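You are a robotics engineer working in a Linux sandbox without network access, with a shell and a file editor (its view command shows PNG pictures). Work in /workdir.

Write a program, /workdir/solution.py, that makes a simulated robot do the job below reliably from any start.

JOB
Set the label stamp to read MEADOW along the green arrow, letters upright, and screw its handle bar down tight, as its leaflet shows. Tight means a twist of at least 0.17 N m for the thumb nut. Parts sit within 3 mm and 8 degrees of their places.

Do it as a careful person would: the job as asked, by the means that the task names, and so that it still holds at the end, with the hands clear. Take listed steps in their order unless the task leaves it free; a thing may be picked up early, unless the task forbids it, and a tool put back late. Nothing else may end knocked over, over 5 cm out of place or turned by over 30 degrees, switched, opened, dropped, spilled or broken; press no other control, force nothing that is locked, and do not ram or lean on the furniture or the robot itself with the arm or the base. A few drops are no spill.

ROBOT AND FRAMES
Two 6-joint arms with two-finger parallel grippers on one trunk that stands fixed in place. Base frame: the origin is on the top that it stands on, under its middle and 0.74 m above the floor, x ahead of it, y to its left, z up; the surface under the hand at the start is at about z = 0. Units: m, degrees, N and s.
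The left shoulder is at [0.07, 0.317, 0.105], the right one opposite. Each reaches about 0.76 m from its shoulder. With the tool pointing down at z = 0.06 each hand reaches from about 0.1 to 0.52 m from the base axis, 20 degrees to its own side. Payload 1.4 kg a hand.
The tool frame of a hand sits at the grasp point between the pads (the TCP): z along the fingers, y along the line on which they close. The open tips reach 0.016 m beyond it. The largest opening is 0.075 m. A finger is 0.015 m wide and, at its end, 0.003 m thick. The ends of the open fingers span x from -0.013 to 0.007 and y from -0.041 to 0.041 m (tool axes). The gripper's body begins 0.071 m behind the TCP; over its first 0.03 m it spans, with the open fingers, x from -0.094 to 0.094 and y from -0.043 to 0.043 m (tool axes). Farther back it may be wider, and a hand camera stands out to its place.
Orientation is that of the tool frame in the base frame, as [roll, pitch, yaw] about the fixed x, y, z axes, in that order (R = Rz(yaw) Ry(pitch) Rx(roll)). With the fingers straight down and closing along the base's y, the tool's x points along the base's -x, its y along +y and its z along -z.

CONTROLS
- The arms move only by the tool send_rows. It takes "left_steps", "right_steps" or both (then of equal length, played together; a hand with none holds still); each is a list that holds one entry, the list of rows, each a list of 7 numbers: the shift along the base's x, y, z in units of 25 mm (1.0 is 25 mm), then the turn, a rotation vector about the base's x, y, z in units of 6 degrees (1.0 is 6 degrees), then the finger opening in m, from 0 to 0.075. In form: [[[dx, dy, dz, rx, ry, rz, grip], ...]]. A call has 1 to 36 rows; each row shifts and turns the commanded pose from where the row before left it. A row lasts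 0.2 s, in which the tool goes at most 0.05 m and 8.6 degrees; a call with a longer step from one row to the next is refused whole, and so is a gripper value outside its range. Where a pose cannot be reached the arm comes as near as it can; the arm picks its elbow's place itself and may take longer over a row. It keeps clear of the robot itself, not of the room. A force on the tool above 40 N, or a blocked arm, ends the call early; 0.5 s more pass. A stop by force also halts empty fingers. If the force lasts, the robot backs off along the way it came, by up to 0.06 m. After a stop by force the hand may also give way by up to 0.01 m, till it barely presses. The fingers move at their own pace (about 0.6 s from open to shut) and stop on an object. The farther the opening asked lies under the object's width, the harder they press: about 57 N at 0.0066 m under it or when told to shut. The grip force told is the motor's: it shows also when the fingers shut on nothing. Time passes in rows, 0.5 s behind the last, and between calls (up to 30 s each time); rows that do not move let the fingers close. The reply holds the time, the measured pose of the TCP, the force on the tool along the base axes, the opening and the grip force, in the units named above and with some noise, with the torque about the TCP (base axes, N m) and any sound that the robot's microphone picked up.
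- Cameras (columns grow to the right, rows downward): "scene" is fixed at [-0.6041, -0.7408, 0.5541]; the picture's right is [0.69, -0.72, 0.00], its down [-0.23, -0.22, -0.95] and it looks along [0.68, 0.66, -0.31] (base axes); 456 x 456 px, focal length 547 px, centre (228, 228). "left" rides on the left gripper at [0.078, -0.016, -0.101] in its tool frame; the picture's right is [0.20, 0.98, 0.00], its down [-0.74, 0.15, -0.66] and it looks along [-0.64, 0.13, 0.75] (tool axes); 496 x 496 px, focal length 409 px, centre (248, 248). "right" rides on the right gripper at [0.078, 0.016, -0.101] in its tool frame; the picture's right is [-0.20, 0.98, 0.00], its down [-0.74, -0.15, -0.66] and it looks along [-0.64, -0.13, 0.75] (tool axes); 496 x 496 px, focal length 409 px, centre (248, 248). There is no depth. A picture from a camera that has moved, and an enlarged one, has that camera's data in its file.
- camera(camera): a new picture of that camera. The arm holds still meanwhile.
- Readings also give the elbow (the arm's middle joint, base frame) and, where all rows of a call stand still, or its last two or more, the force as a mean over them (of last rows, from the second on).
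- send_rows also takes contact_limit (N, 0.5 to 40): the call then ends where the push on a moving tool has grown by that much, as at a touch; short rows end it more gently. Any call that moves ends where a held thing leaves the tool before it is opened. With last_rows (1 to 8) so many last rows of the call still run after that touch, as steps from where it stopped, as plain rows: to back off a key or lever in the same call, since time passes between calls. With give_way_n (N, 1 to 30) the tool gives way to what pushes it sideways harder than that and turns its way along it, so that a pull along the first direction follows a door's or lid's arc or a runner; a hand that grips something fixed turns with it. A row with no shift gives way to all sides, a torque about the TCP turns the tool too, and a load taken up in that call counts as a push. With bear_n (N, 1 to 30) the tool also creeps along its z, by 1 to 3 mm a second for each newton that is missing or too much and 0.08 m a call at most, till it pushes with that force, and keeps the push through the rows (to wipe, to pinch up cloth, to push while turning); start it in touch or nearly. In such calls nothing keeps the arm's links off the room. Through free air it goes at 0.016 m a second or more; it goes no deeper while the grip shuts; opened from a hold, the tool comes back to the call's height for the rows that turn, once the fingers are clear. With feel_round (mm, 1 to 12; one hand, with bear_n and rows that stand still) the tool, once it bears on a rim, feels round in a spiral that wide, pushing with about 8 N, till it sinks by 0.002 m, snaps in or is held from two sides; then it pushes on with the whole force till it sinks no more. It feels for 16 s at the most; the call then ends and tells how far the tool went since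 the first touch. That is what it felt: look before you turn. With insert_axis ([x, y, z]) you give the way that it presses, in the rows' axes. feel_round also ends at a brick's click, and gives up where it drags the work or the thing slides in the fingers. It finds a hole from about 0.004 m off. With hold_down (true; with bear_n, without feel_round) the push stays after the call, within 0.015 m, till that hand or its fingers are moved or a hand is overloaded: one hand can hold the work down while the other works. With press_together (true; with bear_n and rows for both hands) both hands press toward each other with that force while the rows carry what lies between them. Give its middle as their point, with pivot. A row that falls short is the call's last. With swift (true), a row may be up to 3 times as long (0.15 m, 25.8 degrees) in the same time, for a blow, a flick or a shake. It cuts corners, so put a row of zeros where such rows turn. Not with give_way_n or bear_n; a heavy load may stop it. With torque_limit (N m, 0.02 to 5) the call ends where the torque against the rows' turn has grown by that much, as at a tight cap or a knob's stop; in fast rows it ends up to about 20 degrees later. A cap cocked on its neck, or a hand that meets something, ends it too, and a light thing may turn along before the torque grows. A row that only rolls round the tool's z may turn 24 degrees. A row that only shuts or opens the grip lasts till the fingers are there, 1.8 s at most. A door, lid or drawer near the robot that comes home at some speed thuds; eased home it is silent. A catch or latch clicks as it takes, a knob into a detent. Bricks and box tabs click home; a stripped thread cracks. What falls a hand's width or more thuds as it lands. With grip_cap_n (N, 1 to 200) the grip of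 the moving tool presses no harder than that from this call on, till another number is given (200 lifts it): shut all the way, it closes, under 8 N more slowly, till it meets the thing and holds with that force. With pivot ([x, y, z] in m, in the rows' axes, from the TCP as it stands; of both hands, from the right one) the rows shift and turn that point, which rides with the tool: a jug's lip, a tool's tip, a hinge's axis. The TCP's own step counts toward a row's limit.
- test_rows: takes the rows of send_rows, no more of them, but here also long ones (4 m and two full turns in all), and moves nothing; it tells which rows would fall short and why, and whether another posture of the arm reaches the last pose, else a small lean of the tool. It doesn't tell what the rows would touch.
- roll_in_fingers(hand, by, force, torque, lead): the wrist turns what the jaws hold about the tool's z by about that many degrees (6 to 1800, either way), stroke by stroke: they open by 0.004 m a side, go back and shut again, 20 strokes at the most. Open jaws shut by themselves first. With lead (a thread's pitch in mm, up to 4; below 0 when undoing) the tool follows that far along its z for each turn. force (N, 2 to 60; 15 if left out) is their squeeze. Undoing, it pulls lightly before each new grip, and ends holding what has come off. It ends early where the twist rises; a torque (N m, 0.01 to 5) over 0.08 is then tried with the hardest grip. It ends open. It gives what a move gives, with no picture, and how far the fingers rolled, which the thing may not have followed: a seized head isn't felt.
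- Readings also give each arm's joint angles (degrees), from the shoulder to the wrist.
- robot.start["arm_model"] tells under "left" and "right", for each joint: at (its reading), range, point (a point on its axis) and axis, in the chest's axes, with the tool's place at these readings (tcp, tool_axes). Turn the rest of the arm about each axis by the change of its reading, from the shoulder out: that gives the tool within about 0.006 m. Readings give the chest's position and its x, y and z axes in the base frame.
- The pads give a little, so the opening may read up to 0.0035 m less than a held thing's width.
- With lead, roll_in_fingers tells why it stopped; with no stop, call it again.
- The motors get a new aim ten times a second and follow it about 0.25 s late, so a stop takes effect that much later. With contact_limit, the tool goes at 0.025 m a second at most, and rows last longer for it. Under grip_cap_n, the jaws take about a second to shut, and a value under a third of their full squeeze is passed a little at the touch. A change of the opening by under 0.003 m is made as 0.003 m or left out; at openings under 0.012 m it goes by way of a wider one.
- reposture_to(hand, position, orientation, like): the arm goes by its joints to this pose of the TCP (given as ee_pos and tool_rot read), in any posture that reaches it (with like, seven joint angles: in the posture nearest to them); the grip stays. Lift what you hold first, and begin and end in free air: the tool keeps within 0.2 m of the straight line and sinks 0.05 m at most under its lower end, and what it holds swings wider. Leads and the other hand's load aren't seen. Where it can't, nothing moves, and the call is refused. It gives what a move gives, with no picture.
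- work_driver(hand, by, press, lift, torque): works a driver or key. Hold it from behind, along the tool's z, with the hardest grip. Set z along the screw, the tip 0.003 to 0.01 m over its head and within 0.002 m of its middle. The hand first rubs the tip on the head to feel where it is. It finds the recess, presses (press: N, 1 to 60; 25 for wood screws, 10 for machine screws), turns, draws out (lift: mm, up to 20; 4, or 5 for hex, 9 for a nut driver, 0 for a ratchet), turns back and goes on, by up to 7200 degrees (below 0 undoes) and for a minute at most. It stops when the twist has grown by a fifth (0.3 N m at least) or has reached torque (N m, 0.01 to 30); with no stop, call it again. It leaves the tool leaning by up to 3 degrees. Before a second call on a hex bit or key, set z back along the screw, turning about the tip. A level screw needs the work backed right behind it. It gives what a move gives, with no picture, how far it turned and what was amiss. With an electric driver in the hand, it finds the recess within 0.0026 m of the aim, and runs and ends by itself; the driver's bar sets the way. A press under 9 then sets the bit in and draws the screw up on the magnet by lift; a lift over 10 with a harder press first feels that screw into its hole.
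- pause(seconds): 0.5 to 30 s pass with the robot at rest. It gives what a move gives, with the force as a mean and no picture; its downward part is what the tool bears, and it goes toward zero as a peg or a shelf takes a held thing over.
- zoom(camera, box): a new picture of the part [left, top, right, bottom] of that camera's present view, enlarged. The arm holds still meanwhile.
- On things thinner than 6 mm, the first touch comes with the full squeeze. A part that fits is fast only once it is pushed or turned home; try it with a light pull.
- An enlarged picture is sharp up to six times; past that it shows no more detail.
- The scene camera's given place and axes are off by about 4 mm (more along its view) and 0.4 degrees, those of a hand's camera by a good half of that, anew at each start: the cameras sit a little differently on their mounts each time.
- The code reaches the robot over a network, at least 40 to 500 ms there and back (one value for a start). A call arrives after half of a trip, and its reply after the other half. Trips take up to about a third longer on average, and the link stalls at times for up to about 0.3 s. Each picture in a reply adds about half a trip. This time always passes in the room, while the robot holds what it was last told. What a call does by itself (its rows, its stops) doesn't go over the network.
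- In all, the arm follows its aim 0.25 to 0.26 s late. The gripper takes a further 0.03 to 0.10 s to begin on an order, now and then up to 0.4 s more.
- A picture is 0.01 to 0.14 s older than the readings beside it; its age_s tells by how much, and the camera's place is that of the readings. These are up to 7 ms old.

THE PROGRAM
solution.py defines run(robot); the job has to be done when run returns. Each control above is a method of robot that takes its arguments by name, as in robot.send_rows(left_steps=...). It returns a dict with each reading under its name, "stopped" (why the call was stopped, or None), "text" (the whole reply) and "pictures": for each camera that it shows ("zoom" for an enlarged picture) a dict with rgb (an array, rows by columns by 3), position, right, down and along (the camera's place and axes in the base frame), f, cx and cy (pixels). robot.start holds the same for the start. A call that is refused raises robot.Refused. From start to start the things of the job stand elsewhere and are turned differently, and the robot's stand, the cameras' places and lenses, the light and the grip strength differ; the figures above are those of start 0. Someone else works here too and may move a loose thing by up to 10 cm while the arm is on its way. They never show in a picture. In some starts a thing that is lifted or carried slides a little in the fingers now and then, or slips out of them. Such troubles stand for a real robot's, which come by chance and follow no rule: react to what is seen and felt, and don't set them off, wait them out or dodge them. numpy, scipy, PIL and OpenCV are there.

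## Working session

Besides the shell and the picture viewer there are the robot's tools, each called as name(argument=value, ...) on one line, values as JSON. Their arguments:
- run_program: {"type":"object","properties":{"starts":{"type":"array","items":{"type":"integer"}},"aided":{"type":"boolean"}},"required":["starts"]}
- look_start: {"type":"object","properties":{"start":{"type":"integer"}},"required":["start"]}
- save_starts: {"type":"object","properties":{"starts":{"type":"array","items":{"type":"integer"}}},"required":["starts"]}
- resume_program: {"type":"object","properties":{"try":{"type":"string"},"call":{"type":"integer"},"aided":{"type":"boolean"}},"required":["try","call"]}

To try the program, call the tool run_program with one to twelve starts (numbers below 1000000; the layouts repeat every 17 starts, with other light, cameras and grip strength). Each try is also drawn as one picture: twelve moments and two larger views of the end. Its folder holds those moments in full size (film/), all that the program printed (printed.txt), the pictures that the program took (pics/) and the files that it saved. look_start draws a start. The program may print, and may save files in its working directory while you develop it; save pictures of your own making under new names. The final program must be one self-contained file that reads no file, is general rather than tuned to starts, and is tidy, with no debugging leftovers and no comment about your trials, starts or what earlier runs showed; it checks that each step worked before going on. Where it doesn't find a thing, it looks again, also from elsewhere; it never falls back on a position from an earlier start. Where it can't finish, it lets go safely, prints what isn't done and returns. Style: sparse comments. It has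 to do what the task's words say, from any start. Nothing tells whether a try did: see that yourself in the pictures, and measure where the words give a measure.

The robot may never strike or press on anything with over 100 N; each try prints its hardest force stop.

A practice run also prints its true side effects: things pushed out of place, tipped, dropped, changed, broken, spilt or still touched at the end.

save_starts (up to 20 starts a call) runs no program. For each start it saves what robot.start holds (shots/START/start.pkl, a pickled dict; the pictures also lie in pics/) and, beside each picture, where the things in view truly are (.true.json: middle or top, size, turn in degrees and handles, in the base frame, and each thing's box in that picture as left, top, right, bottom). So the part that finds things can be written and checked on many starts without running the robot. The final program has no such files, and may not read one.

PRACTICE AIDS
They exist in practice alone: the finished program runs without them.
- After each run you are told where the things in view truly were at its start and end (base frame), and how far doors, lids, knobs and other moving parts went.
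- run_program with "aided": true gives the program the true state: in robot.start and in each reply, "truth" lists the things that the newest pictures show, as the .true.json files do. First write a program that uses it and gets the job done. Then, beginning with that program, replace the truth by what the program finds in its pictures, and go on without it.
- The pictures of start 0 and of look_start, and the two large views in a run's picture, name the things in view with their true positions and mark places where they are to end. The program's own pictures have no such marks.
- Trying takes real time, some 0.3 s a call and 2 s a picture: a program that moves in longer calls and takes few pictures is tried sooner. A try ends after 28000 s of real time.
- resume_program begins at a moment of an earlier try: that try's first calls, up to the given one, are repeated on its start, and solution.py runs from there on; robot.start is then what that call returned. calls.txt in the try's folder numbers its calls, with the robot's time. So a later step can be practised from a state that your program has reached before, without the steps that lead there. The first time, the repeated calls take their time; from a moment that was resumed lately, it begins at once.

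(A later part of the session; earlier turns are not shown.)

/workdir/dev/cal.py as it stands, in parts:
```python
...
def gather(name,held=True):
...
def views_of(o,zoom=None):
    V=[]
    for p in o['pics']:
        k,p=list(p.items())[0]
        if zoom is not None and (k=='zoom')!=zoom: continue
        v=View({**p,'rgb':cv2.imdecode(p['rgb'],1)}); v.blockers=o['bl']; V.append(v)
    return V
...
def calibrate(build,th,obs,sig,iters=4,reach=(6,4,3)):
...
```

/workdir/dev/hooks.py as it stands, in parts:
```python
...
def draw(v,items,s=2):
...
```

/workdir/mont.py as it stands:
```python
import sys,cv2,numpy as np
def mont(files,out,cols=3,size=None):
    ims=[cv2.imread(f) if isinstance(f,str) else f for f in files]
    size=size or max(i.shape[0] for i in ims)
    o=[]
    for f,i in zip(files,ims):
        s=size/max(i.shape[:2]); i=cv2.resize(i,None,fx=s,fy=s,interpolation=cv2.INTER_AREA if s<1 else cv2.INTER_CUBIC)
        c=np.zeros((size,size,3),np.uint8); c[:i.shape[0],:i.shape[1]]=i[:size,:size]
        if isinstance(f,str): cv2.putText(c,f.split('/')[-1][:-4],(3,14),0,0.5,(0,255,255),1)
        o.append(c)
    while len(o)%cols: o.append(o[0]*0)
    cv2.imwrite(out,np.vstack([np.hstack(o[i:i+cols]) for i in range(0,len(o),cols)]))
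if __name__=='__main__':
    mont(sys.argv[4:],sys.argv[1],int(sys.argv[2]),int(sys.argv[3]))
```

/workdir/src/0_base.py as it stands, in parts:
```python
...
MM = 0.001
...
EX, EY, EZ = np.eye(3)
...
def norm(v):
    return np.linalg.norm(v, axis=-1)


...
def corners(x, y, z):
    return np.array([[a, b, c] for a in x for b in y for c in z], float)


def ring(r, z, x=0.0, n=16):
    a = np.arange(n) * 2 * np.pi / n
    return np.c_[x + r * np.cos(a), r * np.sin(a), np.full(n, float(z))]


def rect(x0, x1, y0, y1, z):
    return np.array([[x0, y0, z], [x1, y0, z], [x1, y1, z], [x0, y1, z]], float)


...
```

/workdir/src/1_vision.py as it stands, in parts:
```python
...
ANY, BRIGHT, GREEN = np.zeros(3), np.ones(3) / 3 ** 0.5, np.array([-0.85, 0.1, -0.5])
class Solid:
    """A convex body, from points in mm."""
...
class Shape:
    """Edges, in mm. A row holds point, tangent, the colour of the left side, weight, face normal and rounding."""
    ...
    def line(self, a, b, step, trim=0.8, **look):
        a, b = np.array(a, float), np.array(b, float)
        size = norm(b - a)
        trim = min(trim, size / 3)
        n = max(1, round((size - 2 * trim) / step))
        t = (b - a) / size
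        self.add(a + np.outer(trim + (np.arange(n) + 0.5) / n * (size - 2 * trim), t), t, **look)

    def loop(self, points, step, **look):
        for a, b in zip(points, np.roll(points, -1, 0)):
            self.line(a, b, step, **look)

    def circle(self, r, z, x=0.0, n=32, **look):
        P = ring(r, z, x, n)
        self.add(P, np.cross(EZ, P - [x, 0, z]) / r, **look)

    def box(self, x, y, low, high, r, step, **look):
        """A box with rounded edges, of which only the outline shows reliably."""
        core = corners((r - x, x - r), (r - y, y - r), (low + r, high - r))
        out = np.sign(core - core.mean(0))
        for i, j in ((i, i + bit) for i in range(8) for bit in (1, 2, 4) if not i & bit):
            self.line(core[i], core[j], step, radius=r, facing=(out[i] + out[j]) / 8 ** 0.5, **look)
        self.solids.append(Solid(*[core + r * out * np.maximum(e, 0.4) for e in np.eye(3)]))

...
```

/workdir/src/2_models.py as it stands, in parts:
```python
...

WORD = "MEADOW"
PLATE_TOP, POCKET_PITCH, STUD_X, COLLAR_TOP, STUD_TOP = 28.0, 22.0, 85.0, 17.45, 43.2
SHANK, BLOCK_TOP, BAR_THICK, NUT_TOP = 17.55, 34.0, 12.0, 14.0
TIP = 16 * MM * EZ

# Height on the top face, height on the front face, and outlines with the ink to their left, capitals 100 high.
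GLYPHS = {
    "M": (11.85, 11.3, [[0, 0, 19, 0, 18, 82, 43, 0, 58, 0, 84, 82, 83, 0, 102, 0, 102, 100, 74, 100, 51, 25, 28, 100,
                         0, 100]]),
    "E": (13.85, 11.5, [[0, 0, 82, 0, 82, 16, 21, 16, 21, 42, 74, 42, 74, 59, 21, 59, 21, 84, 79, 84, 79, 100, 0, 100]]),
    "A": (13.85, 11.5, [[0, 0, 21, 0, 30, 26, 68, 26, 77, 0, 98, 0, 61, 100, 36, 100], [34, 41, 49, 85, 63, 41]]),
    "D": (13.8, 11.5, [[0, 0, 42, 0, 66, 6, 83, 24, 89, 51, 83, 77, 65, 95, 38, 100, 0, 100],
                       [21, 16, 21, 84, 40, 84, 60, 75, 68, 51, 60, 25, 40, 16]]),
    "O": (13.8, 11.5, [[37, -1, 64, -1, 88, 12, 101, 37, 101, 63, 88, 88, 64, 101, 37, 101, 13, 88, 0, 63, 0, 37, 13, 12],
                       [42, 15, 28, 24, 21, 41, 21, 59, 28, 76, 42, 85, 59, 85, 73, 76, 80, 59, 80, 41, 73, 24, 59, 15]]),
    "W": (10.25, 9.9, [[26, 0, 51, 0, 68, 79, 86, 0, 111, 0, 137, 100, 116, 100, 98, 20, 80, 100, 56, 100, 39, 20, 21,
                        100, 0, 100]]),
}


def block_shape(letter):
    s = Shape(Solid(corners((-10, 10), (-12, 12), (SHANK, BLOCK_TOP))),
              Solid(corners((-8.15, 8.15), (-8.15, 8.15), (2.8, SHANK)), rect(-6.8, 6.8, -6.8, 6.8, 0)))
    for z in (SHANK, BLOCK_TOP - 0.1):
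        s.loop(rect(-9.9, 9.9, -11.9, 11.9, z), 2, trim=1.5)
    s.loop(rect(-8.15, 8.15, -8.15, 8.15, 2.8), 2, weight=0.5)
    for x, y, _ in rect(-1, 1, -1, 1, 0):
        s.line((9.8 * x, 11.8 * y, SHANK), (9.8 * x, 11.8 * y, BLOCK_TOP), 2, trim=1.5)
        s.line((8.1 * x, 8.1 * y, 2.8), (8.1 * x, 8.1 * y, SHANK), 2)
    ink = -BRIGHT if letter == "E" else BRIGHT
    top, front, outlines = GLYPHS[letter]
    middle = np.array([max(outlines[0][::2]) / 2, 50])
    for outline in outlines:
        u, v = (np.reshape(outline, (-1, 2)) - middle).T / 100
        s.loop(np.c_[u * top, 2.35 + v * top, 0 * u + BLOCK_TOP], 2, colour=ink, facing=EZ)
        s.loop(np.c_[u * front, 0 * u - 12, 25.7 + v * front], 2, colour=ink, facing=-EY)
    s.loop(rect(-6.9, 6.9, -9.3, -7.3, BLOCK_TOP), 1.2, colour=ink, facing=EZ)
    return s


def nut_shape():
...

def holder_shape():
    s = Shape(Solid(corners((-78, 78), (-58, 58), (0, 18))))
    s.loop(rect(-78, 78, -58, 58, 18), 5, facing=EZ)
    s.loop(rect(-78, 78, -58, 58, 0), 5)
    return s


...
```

View /workdir/p.png

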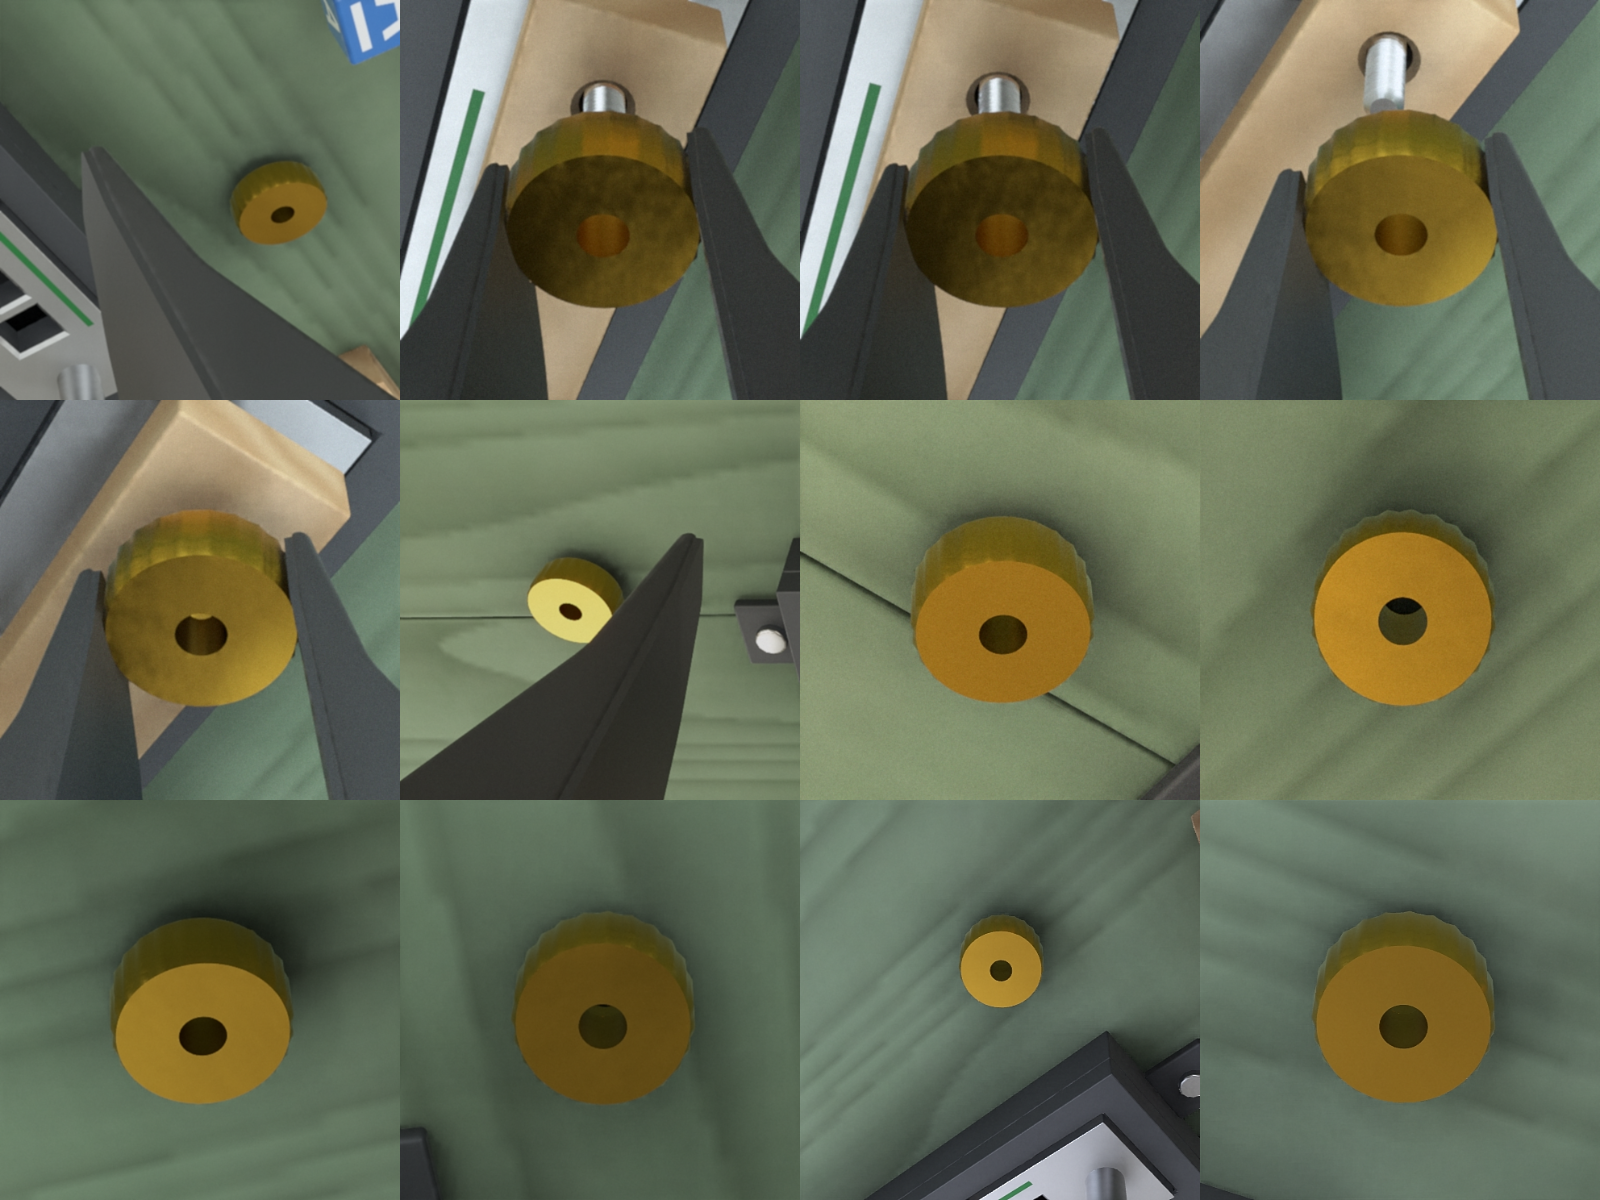

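```bash
cd /workdir && cp src/2_models.py dev/old_models.py && python3 - <<'EOF'
s=open('src/2_models.py').read()
a=s.index('WORD = '); b=s.index('def holder_shape')
new='''WORD = "MEADOW"
PLATE_TOP, POCKET_PITCH, STUD_X, COLLAR_TOP, STUD_TOP = 28.0, 22.0, 85.0, 17.3, 43.25
SHANK, BLOCK_TOP, BAR_THICK, NUT_TOP = 17.05, 34.0, 12.0, 14.0
TIP = 16 * MM * EZ

# How much smaller a letter is on the front face, and its outlines on the top face with the ink to their left.
GLYPHS = {
    "M": (0.94, [[-6.1, -3.5, -3.75, -3.5, -3.9, 5.85, -1.05, -3.5, 0.9, -3.5, 3.75, 5.8, 3.6, -3.5, 5.95, -3.5,
                  5.95, 8.35, 2.55, 8.35, -0.05, -0.15, -2.7, 8.35, -6.1, 8.35]]),
    "E": (0.79, [[-5.45, -4.55, 5.95, -4.55, 5.95, -2.45, -2.6, -2.45, -2.6, 1.5, 4.95, 1.5, 4.95, 3.6, -2.6, 3.6,
                  -2.6, 7.35, 5.55, 7.35, 5.55, 9.5, -5.45, 9.5]]),
    "A": (0.85, [[-6.85, -4.4, -3.9, -4.4, -2.65, -0.9, 2.45, -0.9, 3.65, -4.4, 6.6, -4.4, 1.6, 9.3, -1.85, 9.3],
                 [-2.0, 1.3, -0.1, 6.9, 1.75, 1.3]]),
    "D": (0.84, [[-5.95, -4.4, 0.55, -4.4, 3.3, -3.65, 5.6, -1.2, 6.45, 2.55, 5.6, 6.3, 3.2, 8.6, 0.05, 9.35, -5.95, 9.3],
                 [-3.0, -2.1, -3.0, 7.05, 0.25, 7.0, 2.55, 5.8, 3.5, 2.55, 2.5, -0.85, 0.4, -2.1]]),
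    "O": (0.87, [[6.45, 2.35, 6.05, 5.05, 4.75, 7.25, 2.6, 8.6, 0, 9.0, -2.7, 8.6, -4.85, 7.3, -6.15, 5.1, -6.5, 2.35,
                  -6.05, -0.35, -4.75, -2.5, -2.6, -3.8, 0, -4.15, 2.55, -3.75, 4.65, -2.45, 6.0, -0.3],
                 [3.65, 2.4, 3.2, 0, 1.95, -1.5, 0, -2.0, -2.0, -1.5, -3.3, 0, -3.75, 2.4, -3.35, 4.8, -2.05, 6.35,
                  0, 6.85, 2.0, 6.35, 3.25, 4.75]]),
    "W": (0.95, [[-4.5, -2.75, -1.85, -2.75, -0.05, 5.2, 1.7, -2.75, 4.4, -2.75, 7.1, 7.65, 4.75, 7.65, 3.05, -0.5,
                  1.3, 7.65, -1.3, 7.65, -3.1, -0.5, -4.85, 7.65, -7.2, 7.65]]),
}


def block_shape(letter):
    s = Shape(Solid(corners((-8.07, 8.07), (-8.07, 8.07), (3, SHANK)), rect(-6.8, 6.8, -6.8, 6.8, 0)))
    s.box(10, 12, SHANK, BLOCK_TOP, 0.75, 2)
    s.loop(rect(-8.07, 8.07, -8.07, 8.07, 3), 2, weight=0.5)
    for x, y, _ in rect(-8.07, 8.07, -8.07, 8.07, 0):
        s.line((x, y, 3), (x, y, SHANK), 2)
    ink, bold = (-BRIGHT, -0.07) if letter == "E" else (BRIGHT, 0.07)
    smaller, outlines = GLYPHS[letter]
    for outline in outlines:
        u, v = np.reshape(outline, (-1, 2)).T
        s.loop(np.c_[u, v, 0 * u + BLOCK_TOP], 2, colour=ink, facing=EZ)
        s.loop(np.c_[u * smaller - 0.1, 0 * u - 12, 25.2 + (v - 2.35) * smaller], 2, colour=ink, facing=-EY)
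    s.loop(rect(-6.88 - bold, 6.88 + bold, -9.22 - bold, -7.22 + bold, BLOCK_TOP), 1.2, colour=ink, facing=EZ)
    return s


def nut_shape():
    s = Shape(Solid(ring(12, 3.9, n=32), ring(12, NUT_TOP, n=32)), Solid(ring(7.55, 0, n=32), ring(7.55, 3.9, n=32)))
    s.circle(11.9, NUT_TOP - 0.1, n=44)
    s.circle(11.9, 3.9, n=44)
    s.circle(7.55, 0, n=24)
    s.circle(3.2, NUT_TOP, n=18, colour=-BRIGHT, facing=EZ)
    s.circle(3.2, 0, n=18, colour=BRIGHT, facing=-EZ)
    s.line((0, 0, 3.9), (0, 0, NUT_TOP), 1.5, radius=12)
    s.line((0, 0, 0), (0, 0, 3.9), 1.5, radius=7.55)
    return s


def bar_shape():
    s = Shape(Solid(corners((-100, 100), (-14, 14), (0, BAR_THICK))), Solid(ring(10.8, BAR_THICK), ring(8, 34)),
              Solid(ring(9, 34, n=24), ring(14.8, 42, n=24), ring(14.8, 56, n=24), ring(8, 63.8, n=24)))
    s.loop(rect(-99.9, 99.9, -13.9, 13.9, BAR_THICK - 0.1), 4, facing=EZ)
    s.loop(rect(-99.9, 99.9, -13.9, 13.9, 0.1), 4)
    for x, y, _ in rect(-99.9, 99.9, -13.9, 13.9, 0):
        s.line((x, y, 0), (x, y, BAR_THICK), 3)
    for x in (-STUD_X, STUD_X):
        s.circle(4.7, BAR_THICK, x, 16, facing=EZ)
    s.circle(10.85, BAR_THICK, n=24)
    s.line((0, 0, 43), (0, 0, 55), 2, radius=14.8)
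    s.line((0, 0, 23), (0, 0, 29), 2, radius=8.3)
    return s


def frame_shape():
    studs = [Solid(ring(r, 0, x), ring(r, z, x)) for x in (-STUD_X, STUD_X) for r, z in ((7, COLLAR_TOP), (3, STUD_TOP))]
    s = Shape(Solid(corners((-112, 112), (-34, 34), (-PLATE_TOP, -2))),
              Solid(corners((-132, 132), (-12, 12), (-PLATE_TOP, -20))), *studs)
    s.loop(rect(-100, 100, -22.1, 22.1, 0), 4, colour=BRIGHT, facing=EZ)
    for i in range(len(WORD)):
        x = (i - 2.5) * POCKET_PITCH
        inner, outer = rect(x - 8.27, x + 8.27, -8.27, 8.27, -1.33), rect(x - 9.5, x + 9.5, -9.5, 9.5, 0)
        for k in range(4):
            a, b = inner[k - 1], inner[k]
            chamfer = (np.cross(EZ, b - a) / norm(b - a) + 0.6 * EZ) / 1.17
            s.line(a, b, 3, trim=2, colour=-BRIGHT, weight=0.4 if k % 2 else 1.0, facing=chamfer)
            s.line(outer[k - 1], outer[k], 4, trim=2, weight=0.3 if k % 2 else 0.6, facing=EZ)
    s.loop([(56.05, -21.15, 0), (65.1, -16.75, 0), (56.05, -12.35, 0)], 1.5, colour=GREEN, facing=EZ)
    s.line((-64, -17.73, 0), (54, -17.73, 0), 5, colour=GREEN, facing=EZ)
    s.line((54, -15.71, 0), (-64, -15.71, 0), 5, colour=GREEN, facing=EZ)
    for x in (-STUD_X, STUD_X):
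        s.line((x, 0, 0), (x, 0, COLLAR_TOP), 3, radius=7)
        s.line((x, 0, COLLAR_TOP), (x, 0, STUD_TOP - 1), 3, radius=3)
        s.circle(7, COLLAR_TOP, x, 20, weight=0.5)
        s.circle(7, 0, x, 20, weight=0.5)
        s.circle(2, STUD_TOP, x, 8, weight=0.5)
    return s


'''
open('src/2_models.py','w').write(s[:a]+new+s[b:])
EOF
cat > cal_nut.py <<'EOF'
exec(open('dev/cal.py').read())
th=dict(tr=12.,hr=3.2,sr=12.3,br=12.3,bz=3.9,s1=13.)
def build(t):
    s = Shape(Solid(ring(11.9, 3.9, n=32), ring(11.9, NUT_TOP, n=32)), Solid(ring(7.55, 0, n=32), ring(7.55, 3.9, n=32)))
    s.circle(t['tr'], NUT_TOP, n=88)
    s.circle(t['br'], t['bz'], n=88)
    s.circle(t['hr'], NUT_TOP, n=36, facing=EZ)
    s.line((0, 0, 4.5), (0, 0, 13), .75, radius=t['sr'])
    return s
obs=gather('thumb nut')
for o in obs: o['V']=views_of(o,True)
obs=[o for o in obs if o['V']]
t,sd=calibrate(build,th,obs,{'*':1.,'tr':.001},6,(8,6,4,3))
print(len(obs),{k:(float(round(t[k],2)),float(round(sd[k],2))) for k in t})
S=build(t)
ims=[cv2.resize(draw(o['V'][-1],[(S,o['X'])],2),(500,500),interpolation=cv2.INTER_AREA) for o in obs[::3][:12]]
cv2.imwrite('p.png',np.vstack([np.hstack(ims[i:i+4]) for i in (0,4,8)]))
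EOF
cat > cal_bar.py <<'EOF'
exec(open('dev/cal.py').read())
th=dict(hx=85.,ho=4.7,hi=3.5,hz=10.8,ly=14.,t=12.,e=100.)
def build(t):
    s = Shape(Solid(corners((-99.8, 99.8), (-13.8, 13.8), (0, 10.5))),Solid(ring(10.9, 12), ring(7.7, 22)),Solid(ring(9, 34, n=24), ring(14.6, 41, n=24), ring(14.6, 55, n=24), ring(7.5, 63, n=24)))
    s.loop(rect(-t['e'],t['e'],-t['ly'],t['ly'],t['t']),4.01,facing=EZ); s.loop(rect(-t['e'],t['e'],-t['ly'],t['ly'],0),4.01)
    for x in (-t['hx'],t['hx']): s.circle(t['ho'],t['t'],x,24,facing=EZ); s.circle(t['hi'],t['hz'],x,24,colour=-BRIGHT,facing=EZ)
    s.circle(10.85,t['t'],n=24)
    s.line((0, 0, 43), (0, 0, 55), 2, radius=14.8)
    return s
obs=gather('handle bar'); obs=[o for o in obs if '013' in o['run']]+[o for o in obs if '013' not in o['run']][::3]
for o in obs: o['V']=views_of(o)
t,sd=calibrate(build,th,obs,{'*':1.,'e':.01,'ly':.3,},6,(4,3,3))
print(len(obs),{k:(float(round(t[k],2)),float(round(sd[k],2))) for k in t})
S=build(t); ims=[]
for o in obs[:12:3]:
    for v in o['V'][1:4]: ims.append(cv2.resize(draw(v,[(S,o['X'])]),(500,500),interpolation=cv2.INTER_AREA))
ims=(ims*2)[:12]
cv2.imwrite('p2.png',np.vstack([np.hstack(ims[i:i+4]) for i in (0,4,8)]))
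EOF
(python3 cal_nut.py > a.txt 2>&1 &) ; python3 cal_bar.py; sleep 5; cat a.txt
```

```text
0 24 share 0.917 med|e| mm 0.084
1 24 share 0.921 med|e| mm 0.068
2 24 share 0.921 med|e| mm 0.062
3 24 share 0.921 med|e| mm 0.061
4 24 share 0.921 med|e| mm 0.062
5 24 share 0.921 med|e| mm 0.061
24 {'hx': (85.15, 0.02), 'ho': (4.76, 0.01), 'hi': (3.49, 0.01), 'hz': (10.44, 0.03), 'ly': (13.97, 0.01), 't': (11.55, 0.03), 'e': (100.0, 0.01)}
0 39 share 0.949 med|e| mm 0.071
1 39 share 0.955 med|e| mm 0.028
2 39 share 0.957 med|e| mm 0.028
3 39 share 0.956 med|e| mm 0.027
4 39 share 0.955 med|e| mm 0.027
5 39 share 0.956 med|e| mm 0.027
39 {'tr': (12.0, 0.0), 'hr': (3.3, 0.0), 'sr': (12.29, 0.01), 'br': (12.23, 0.01), 'bz': (4.36, 0.02), 's1': (13.0, 1.0)}
```

View /workdir/p.png

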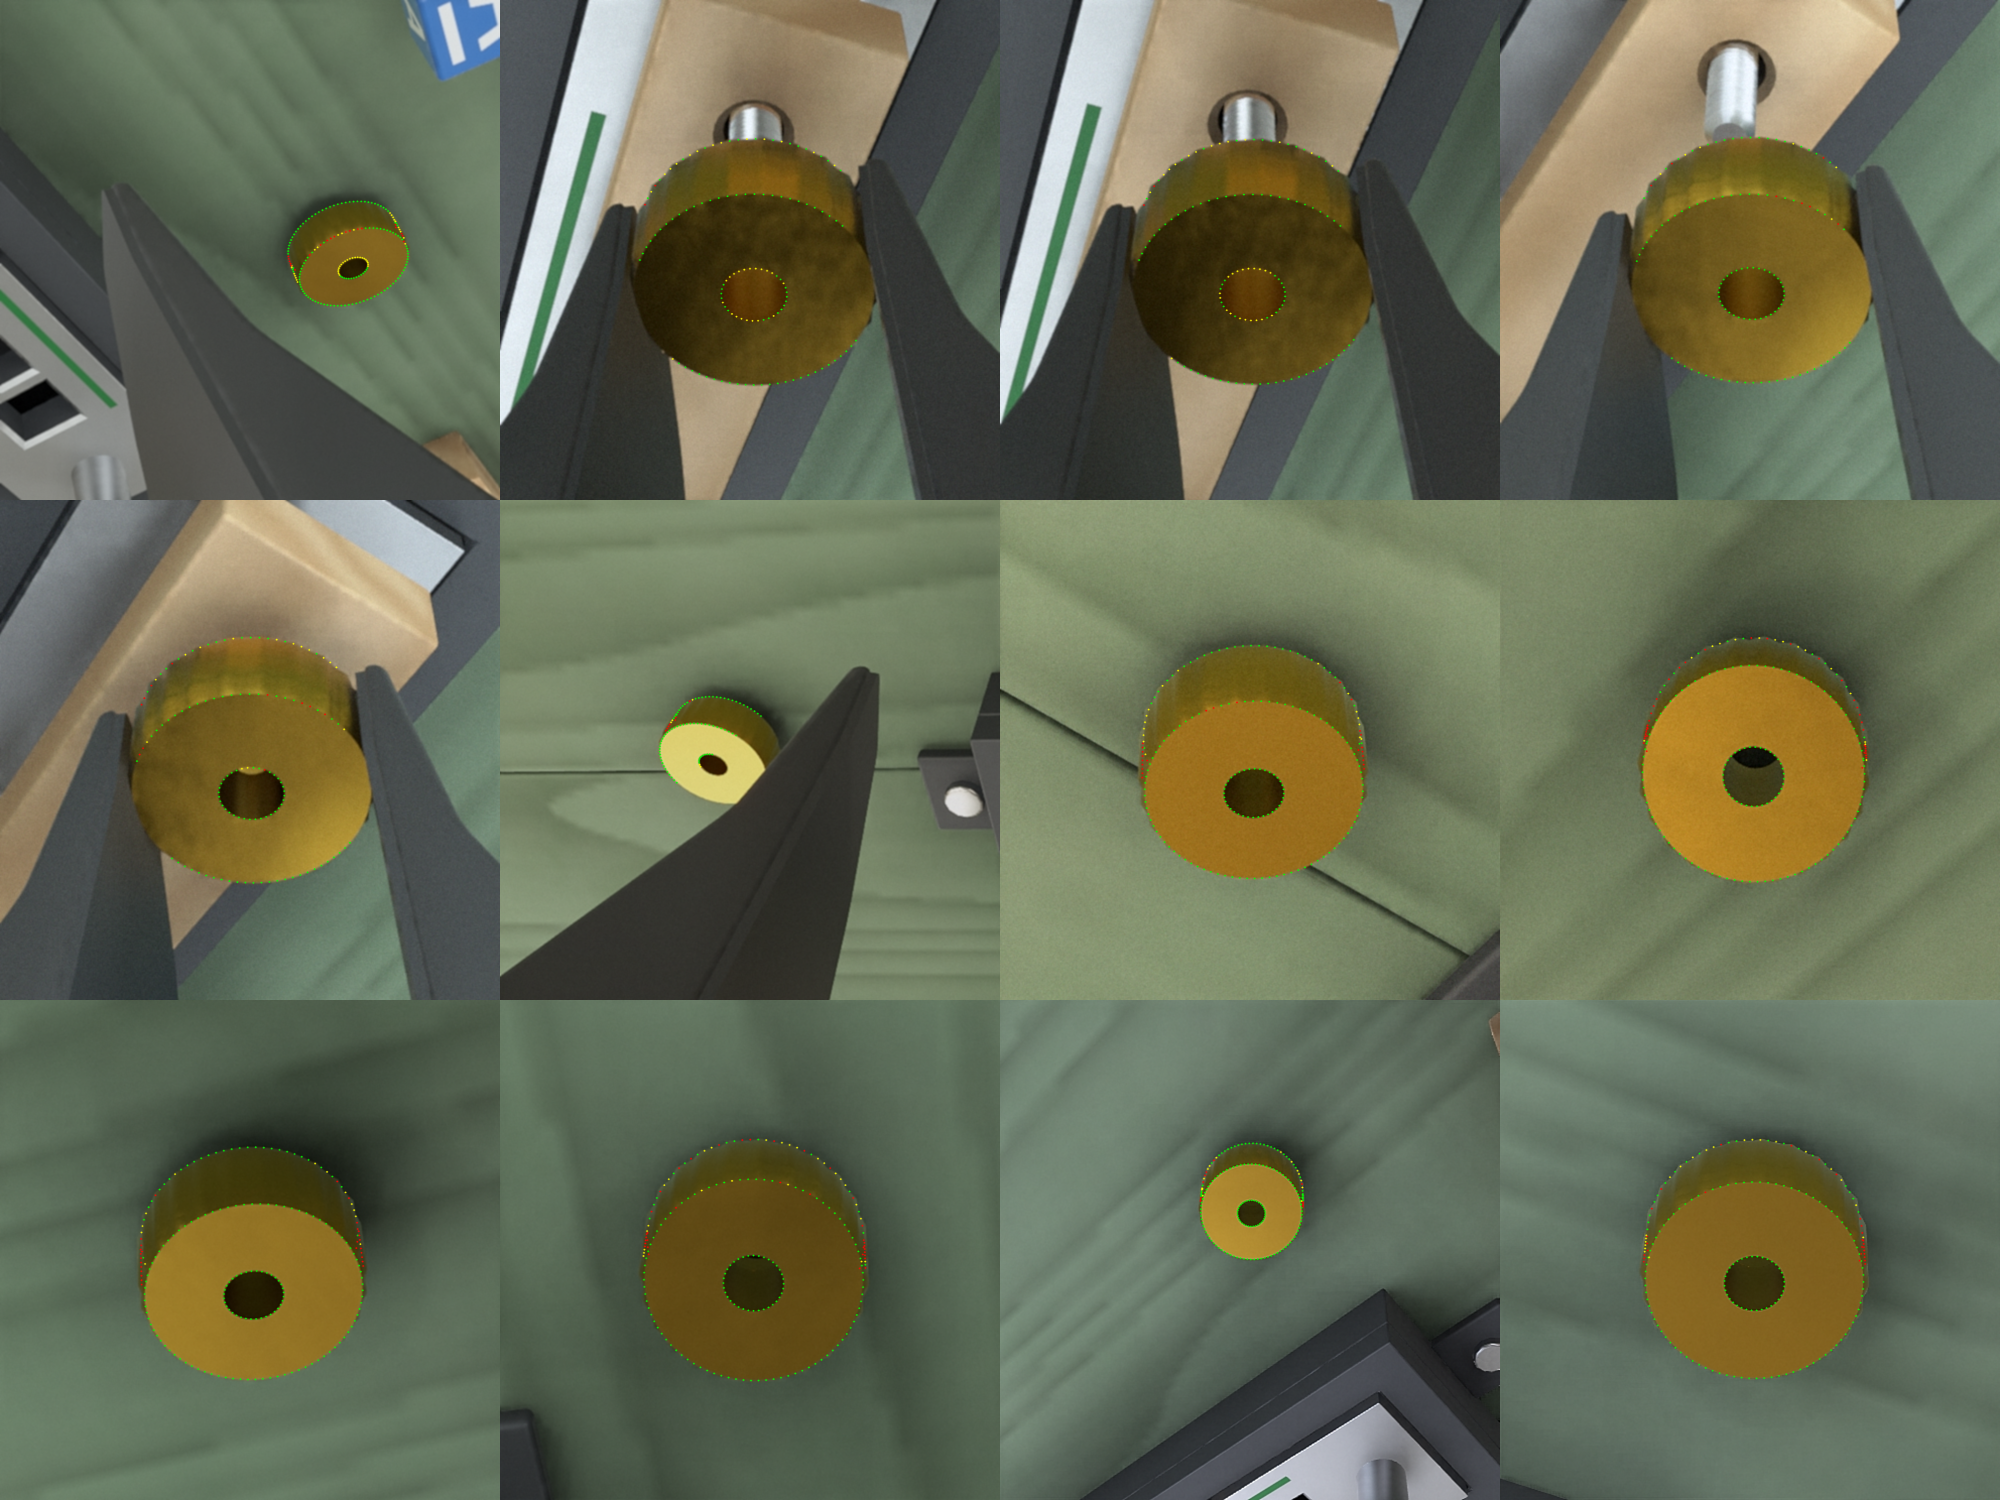

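View /workdir/p2.png

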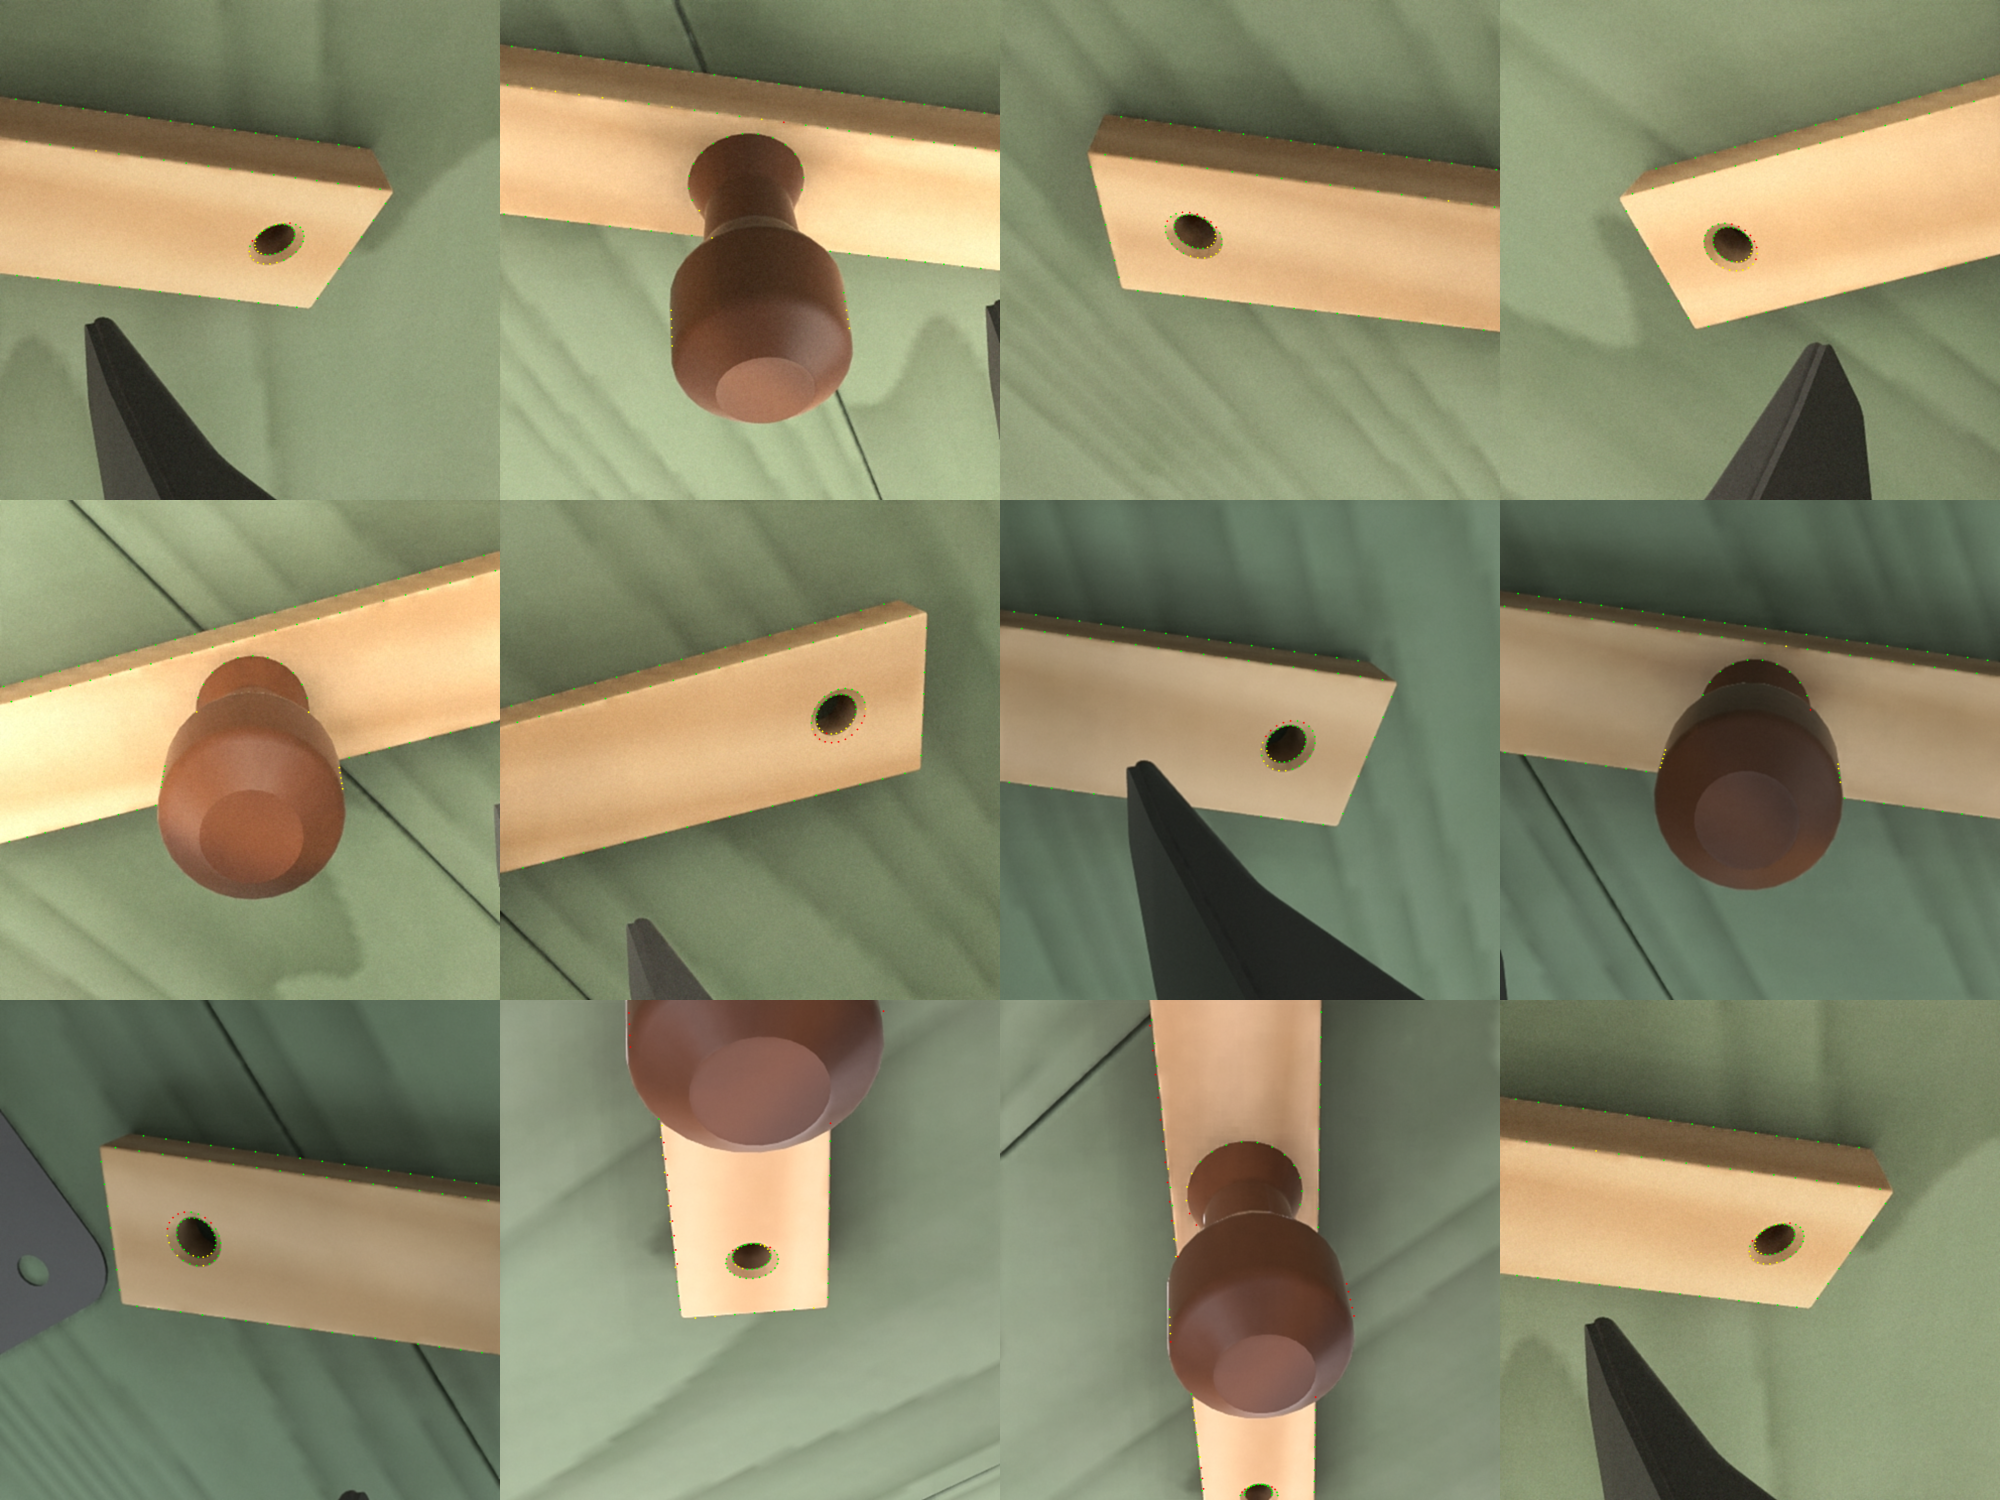

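```bash
cd /workdir && python3 - <<'EOF'
s=open('src/2_models.py').read()
a=s.index('def nut_shape'); b=s.index('def bar_shape')
new='''def nut_shape():
    s = Shape(Solid(ring(12.1, 4.3, n=32), ring(12.1, NUT_TOP, n=32)), Solid(ring(7.55, 0, n=32), ring(7.55, 4.3, n=32)))
    s.circle(12, NUT_TOP, n=48)
    s.circle(12.25, 4.35, n=48, weight=0.6)
    s.circle(7.55, 0, n=24)
    s.circle(3.3, NUT_TOP, n=24, facing=EZ)
    s.circle(3.3, 0, n=24, facing=-EZ)
    s.line((0, 0, 4.3), (0, 0, NUT_TOP), 1.5, radius=12.3, weight=0.6)
    s.line((0, 0, 0), (0, 0, 4.3), 1.5, radius=7.55)
    return s


'''
s=s[:a]+new+s[b:]
s=s.replace("        s.circle(4.7, BAR_THICK, x, 16, facing=EZ)\n","        s.circle(4.75, BAR_THICK - 0.1, x, 16, weight=0.5, facing=EZ)\n        s.circle(3.5, BAR_THICK - 1.2, x, 16, colour=-BRIGHT, facing=EZ)\n")
s=s.replace("s.loop(rect(-99.9, 99.9, -13.9, 13.9, BAR_THICK - 0.1), 4, facing=EZ)","s.loop(rect(-100, 100, -13.97, 13.97, BAR_THICK - 0.15), 4, facing=EZ)").replace("s.loop(rect(-99.9, 99.9, -13.9, 13.9, 0.1), 4)","s.loop(rect(-100, 100, -13.97, 13.97, 0.2), 4)").replace("rect(-99.9, 99.9, -13.9, 13.9, 0)","rect(-100, 100, -13.97, 13.97, 0)")
open('src/2_models.py','w').write(s)
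EOF
python3 mont.py m1.png 5 400 $(for i in 0 1 2 3 4 5 6 7 8 9 10 11 12 13 14 15 16; do ls shots/$i/pics/*scene.png; done); ls shots/3/pics runs/013_start1 | head -30; cat runs/013_start1/calls.txt | tail -3
```

```text
runs/013_start1:
calls.txt
d0007_frame.jpg
d0008_letterM_FAIL.jpg
d0011_letterW.jpg
d0014_thumbnut.jpg
d0017_frame.jpg
d0018_letterM.jpg
d0020_frame.jpg
d0021_letterD.jpg
d0023_frame.jpg
d0024_thumbnut.jpg
d0026_letterE.jpg
d0029_letterE.jpg
d0032_letterE.jpg
d0035_letterE.jpg
d0038_letterA.jpg
d0042_letterA.jpg
d0045_letterA_FAIL.jpg
d0047_letterD.jpg
d0050_letterD.jpg
d0053_letterD.jpg
d0056_letterD.jpg
d0059_letterO.jpg
d0062_letterO.jpg
d0065_letterW.jpg
d0068_letterW.jpg
d0071_letterW.jpg
d0074_letterW.jpg
d0077_frame.jpg
161 253.6 s camera
162 253.9 s zoom
163 254.0 s zoom
```

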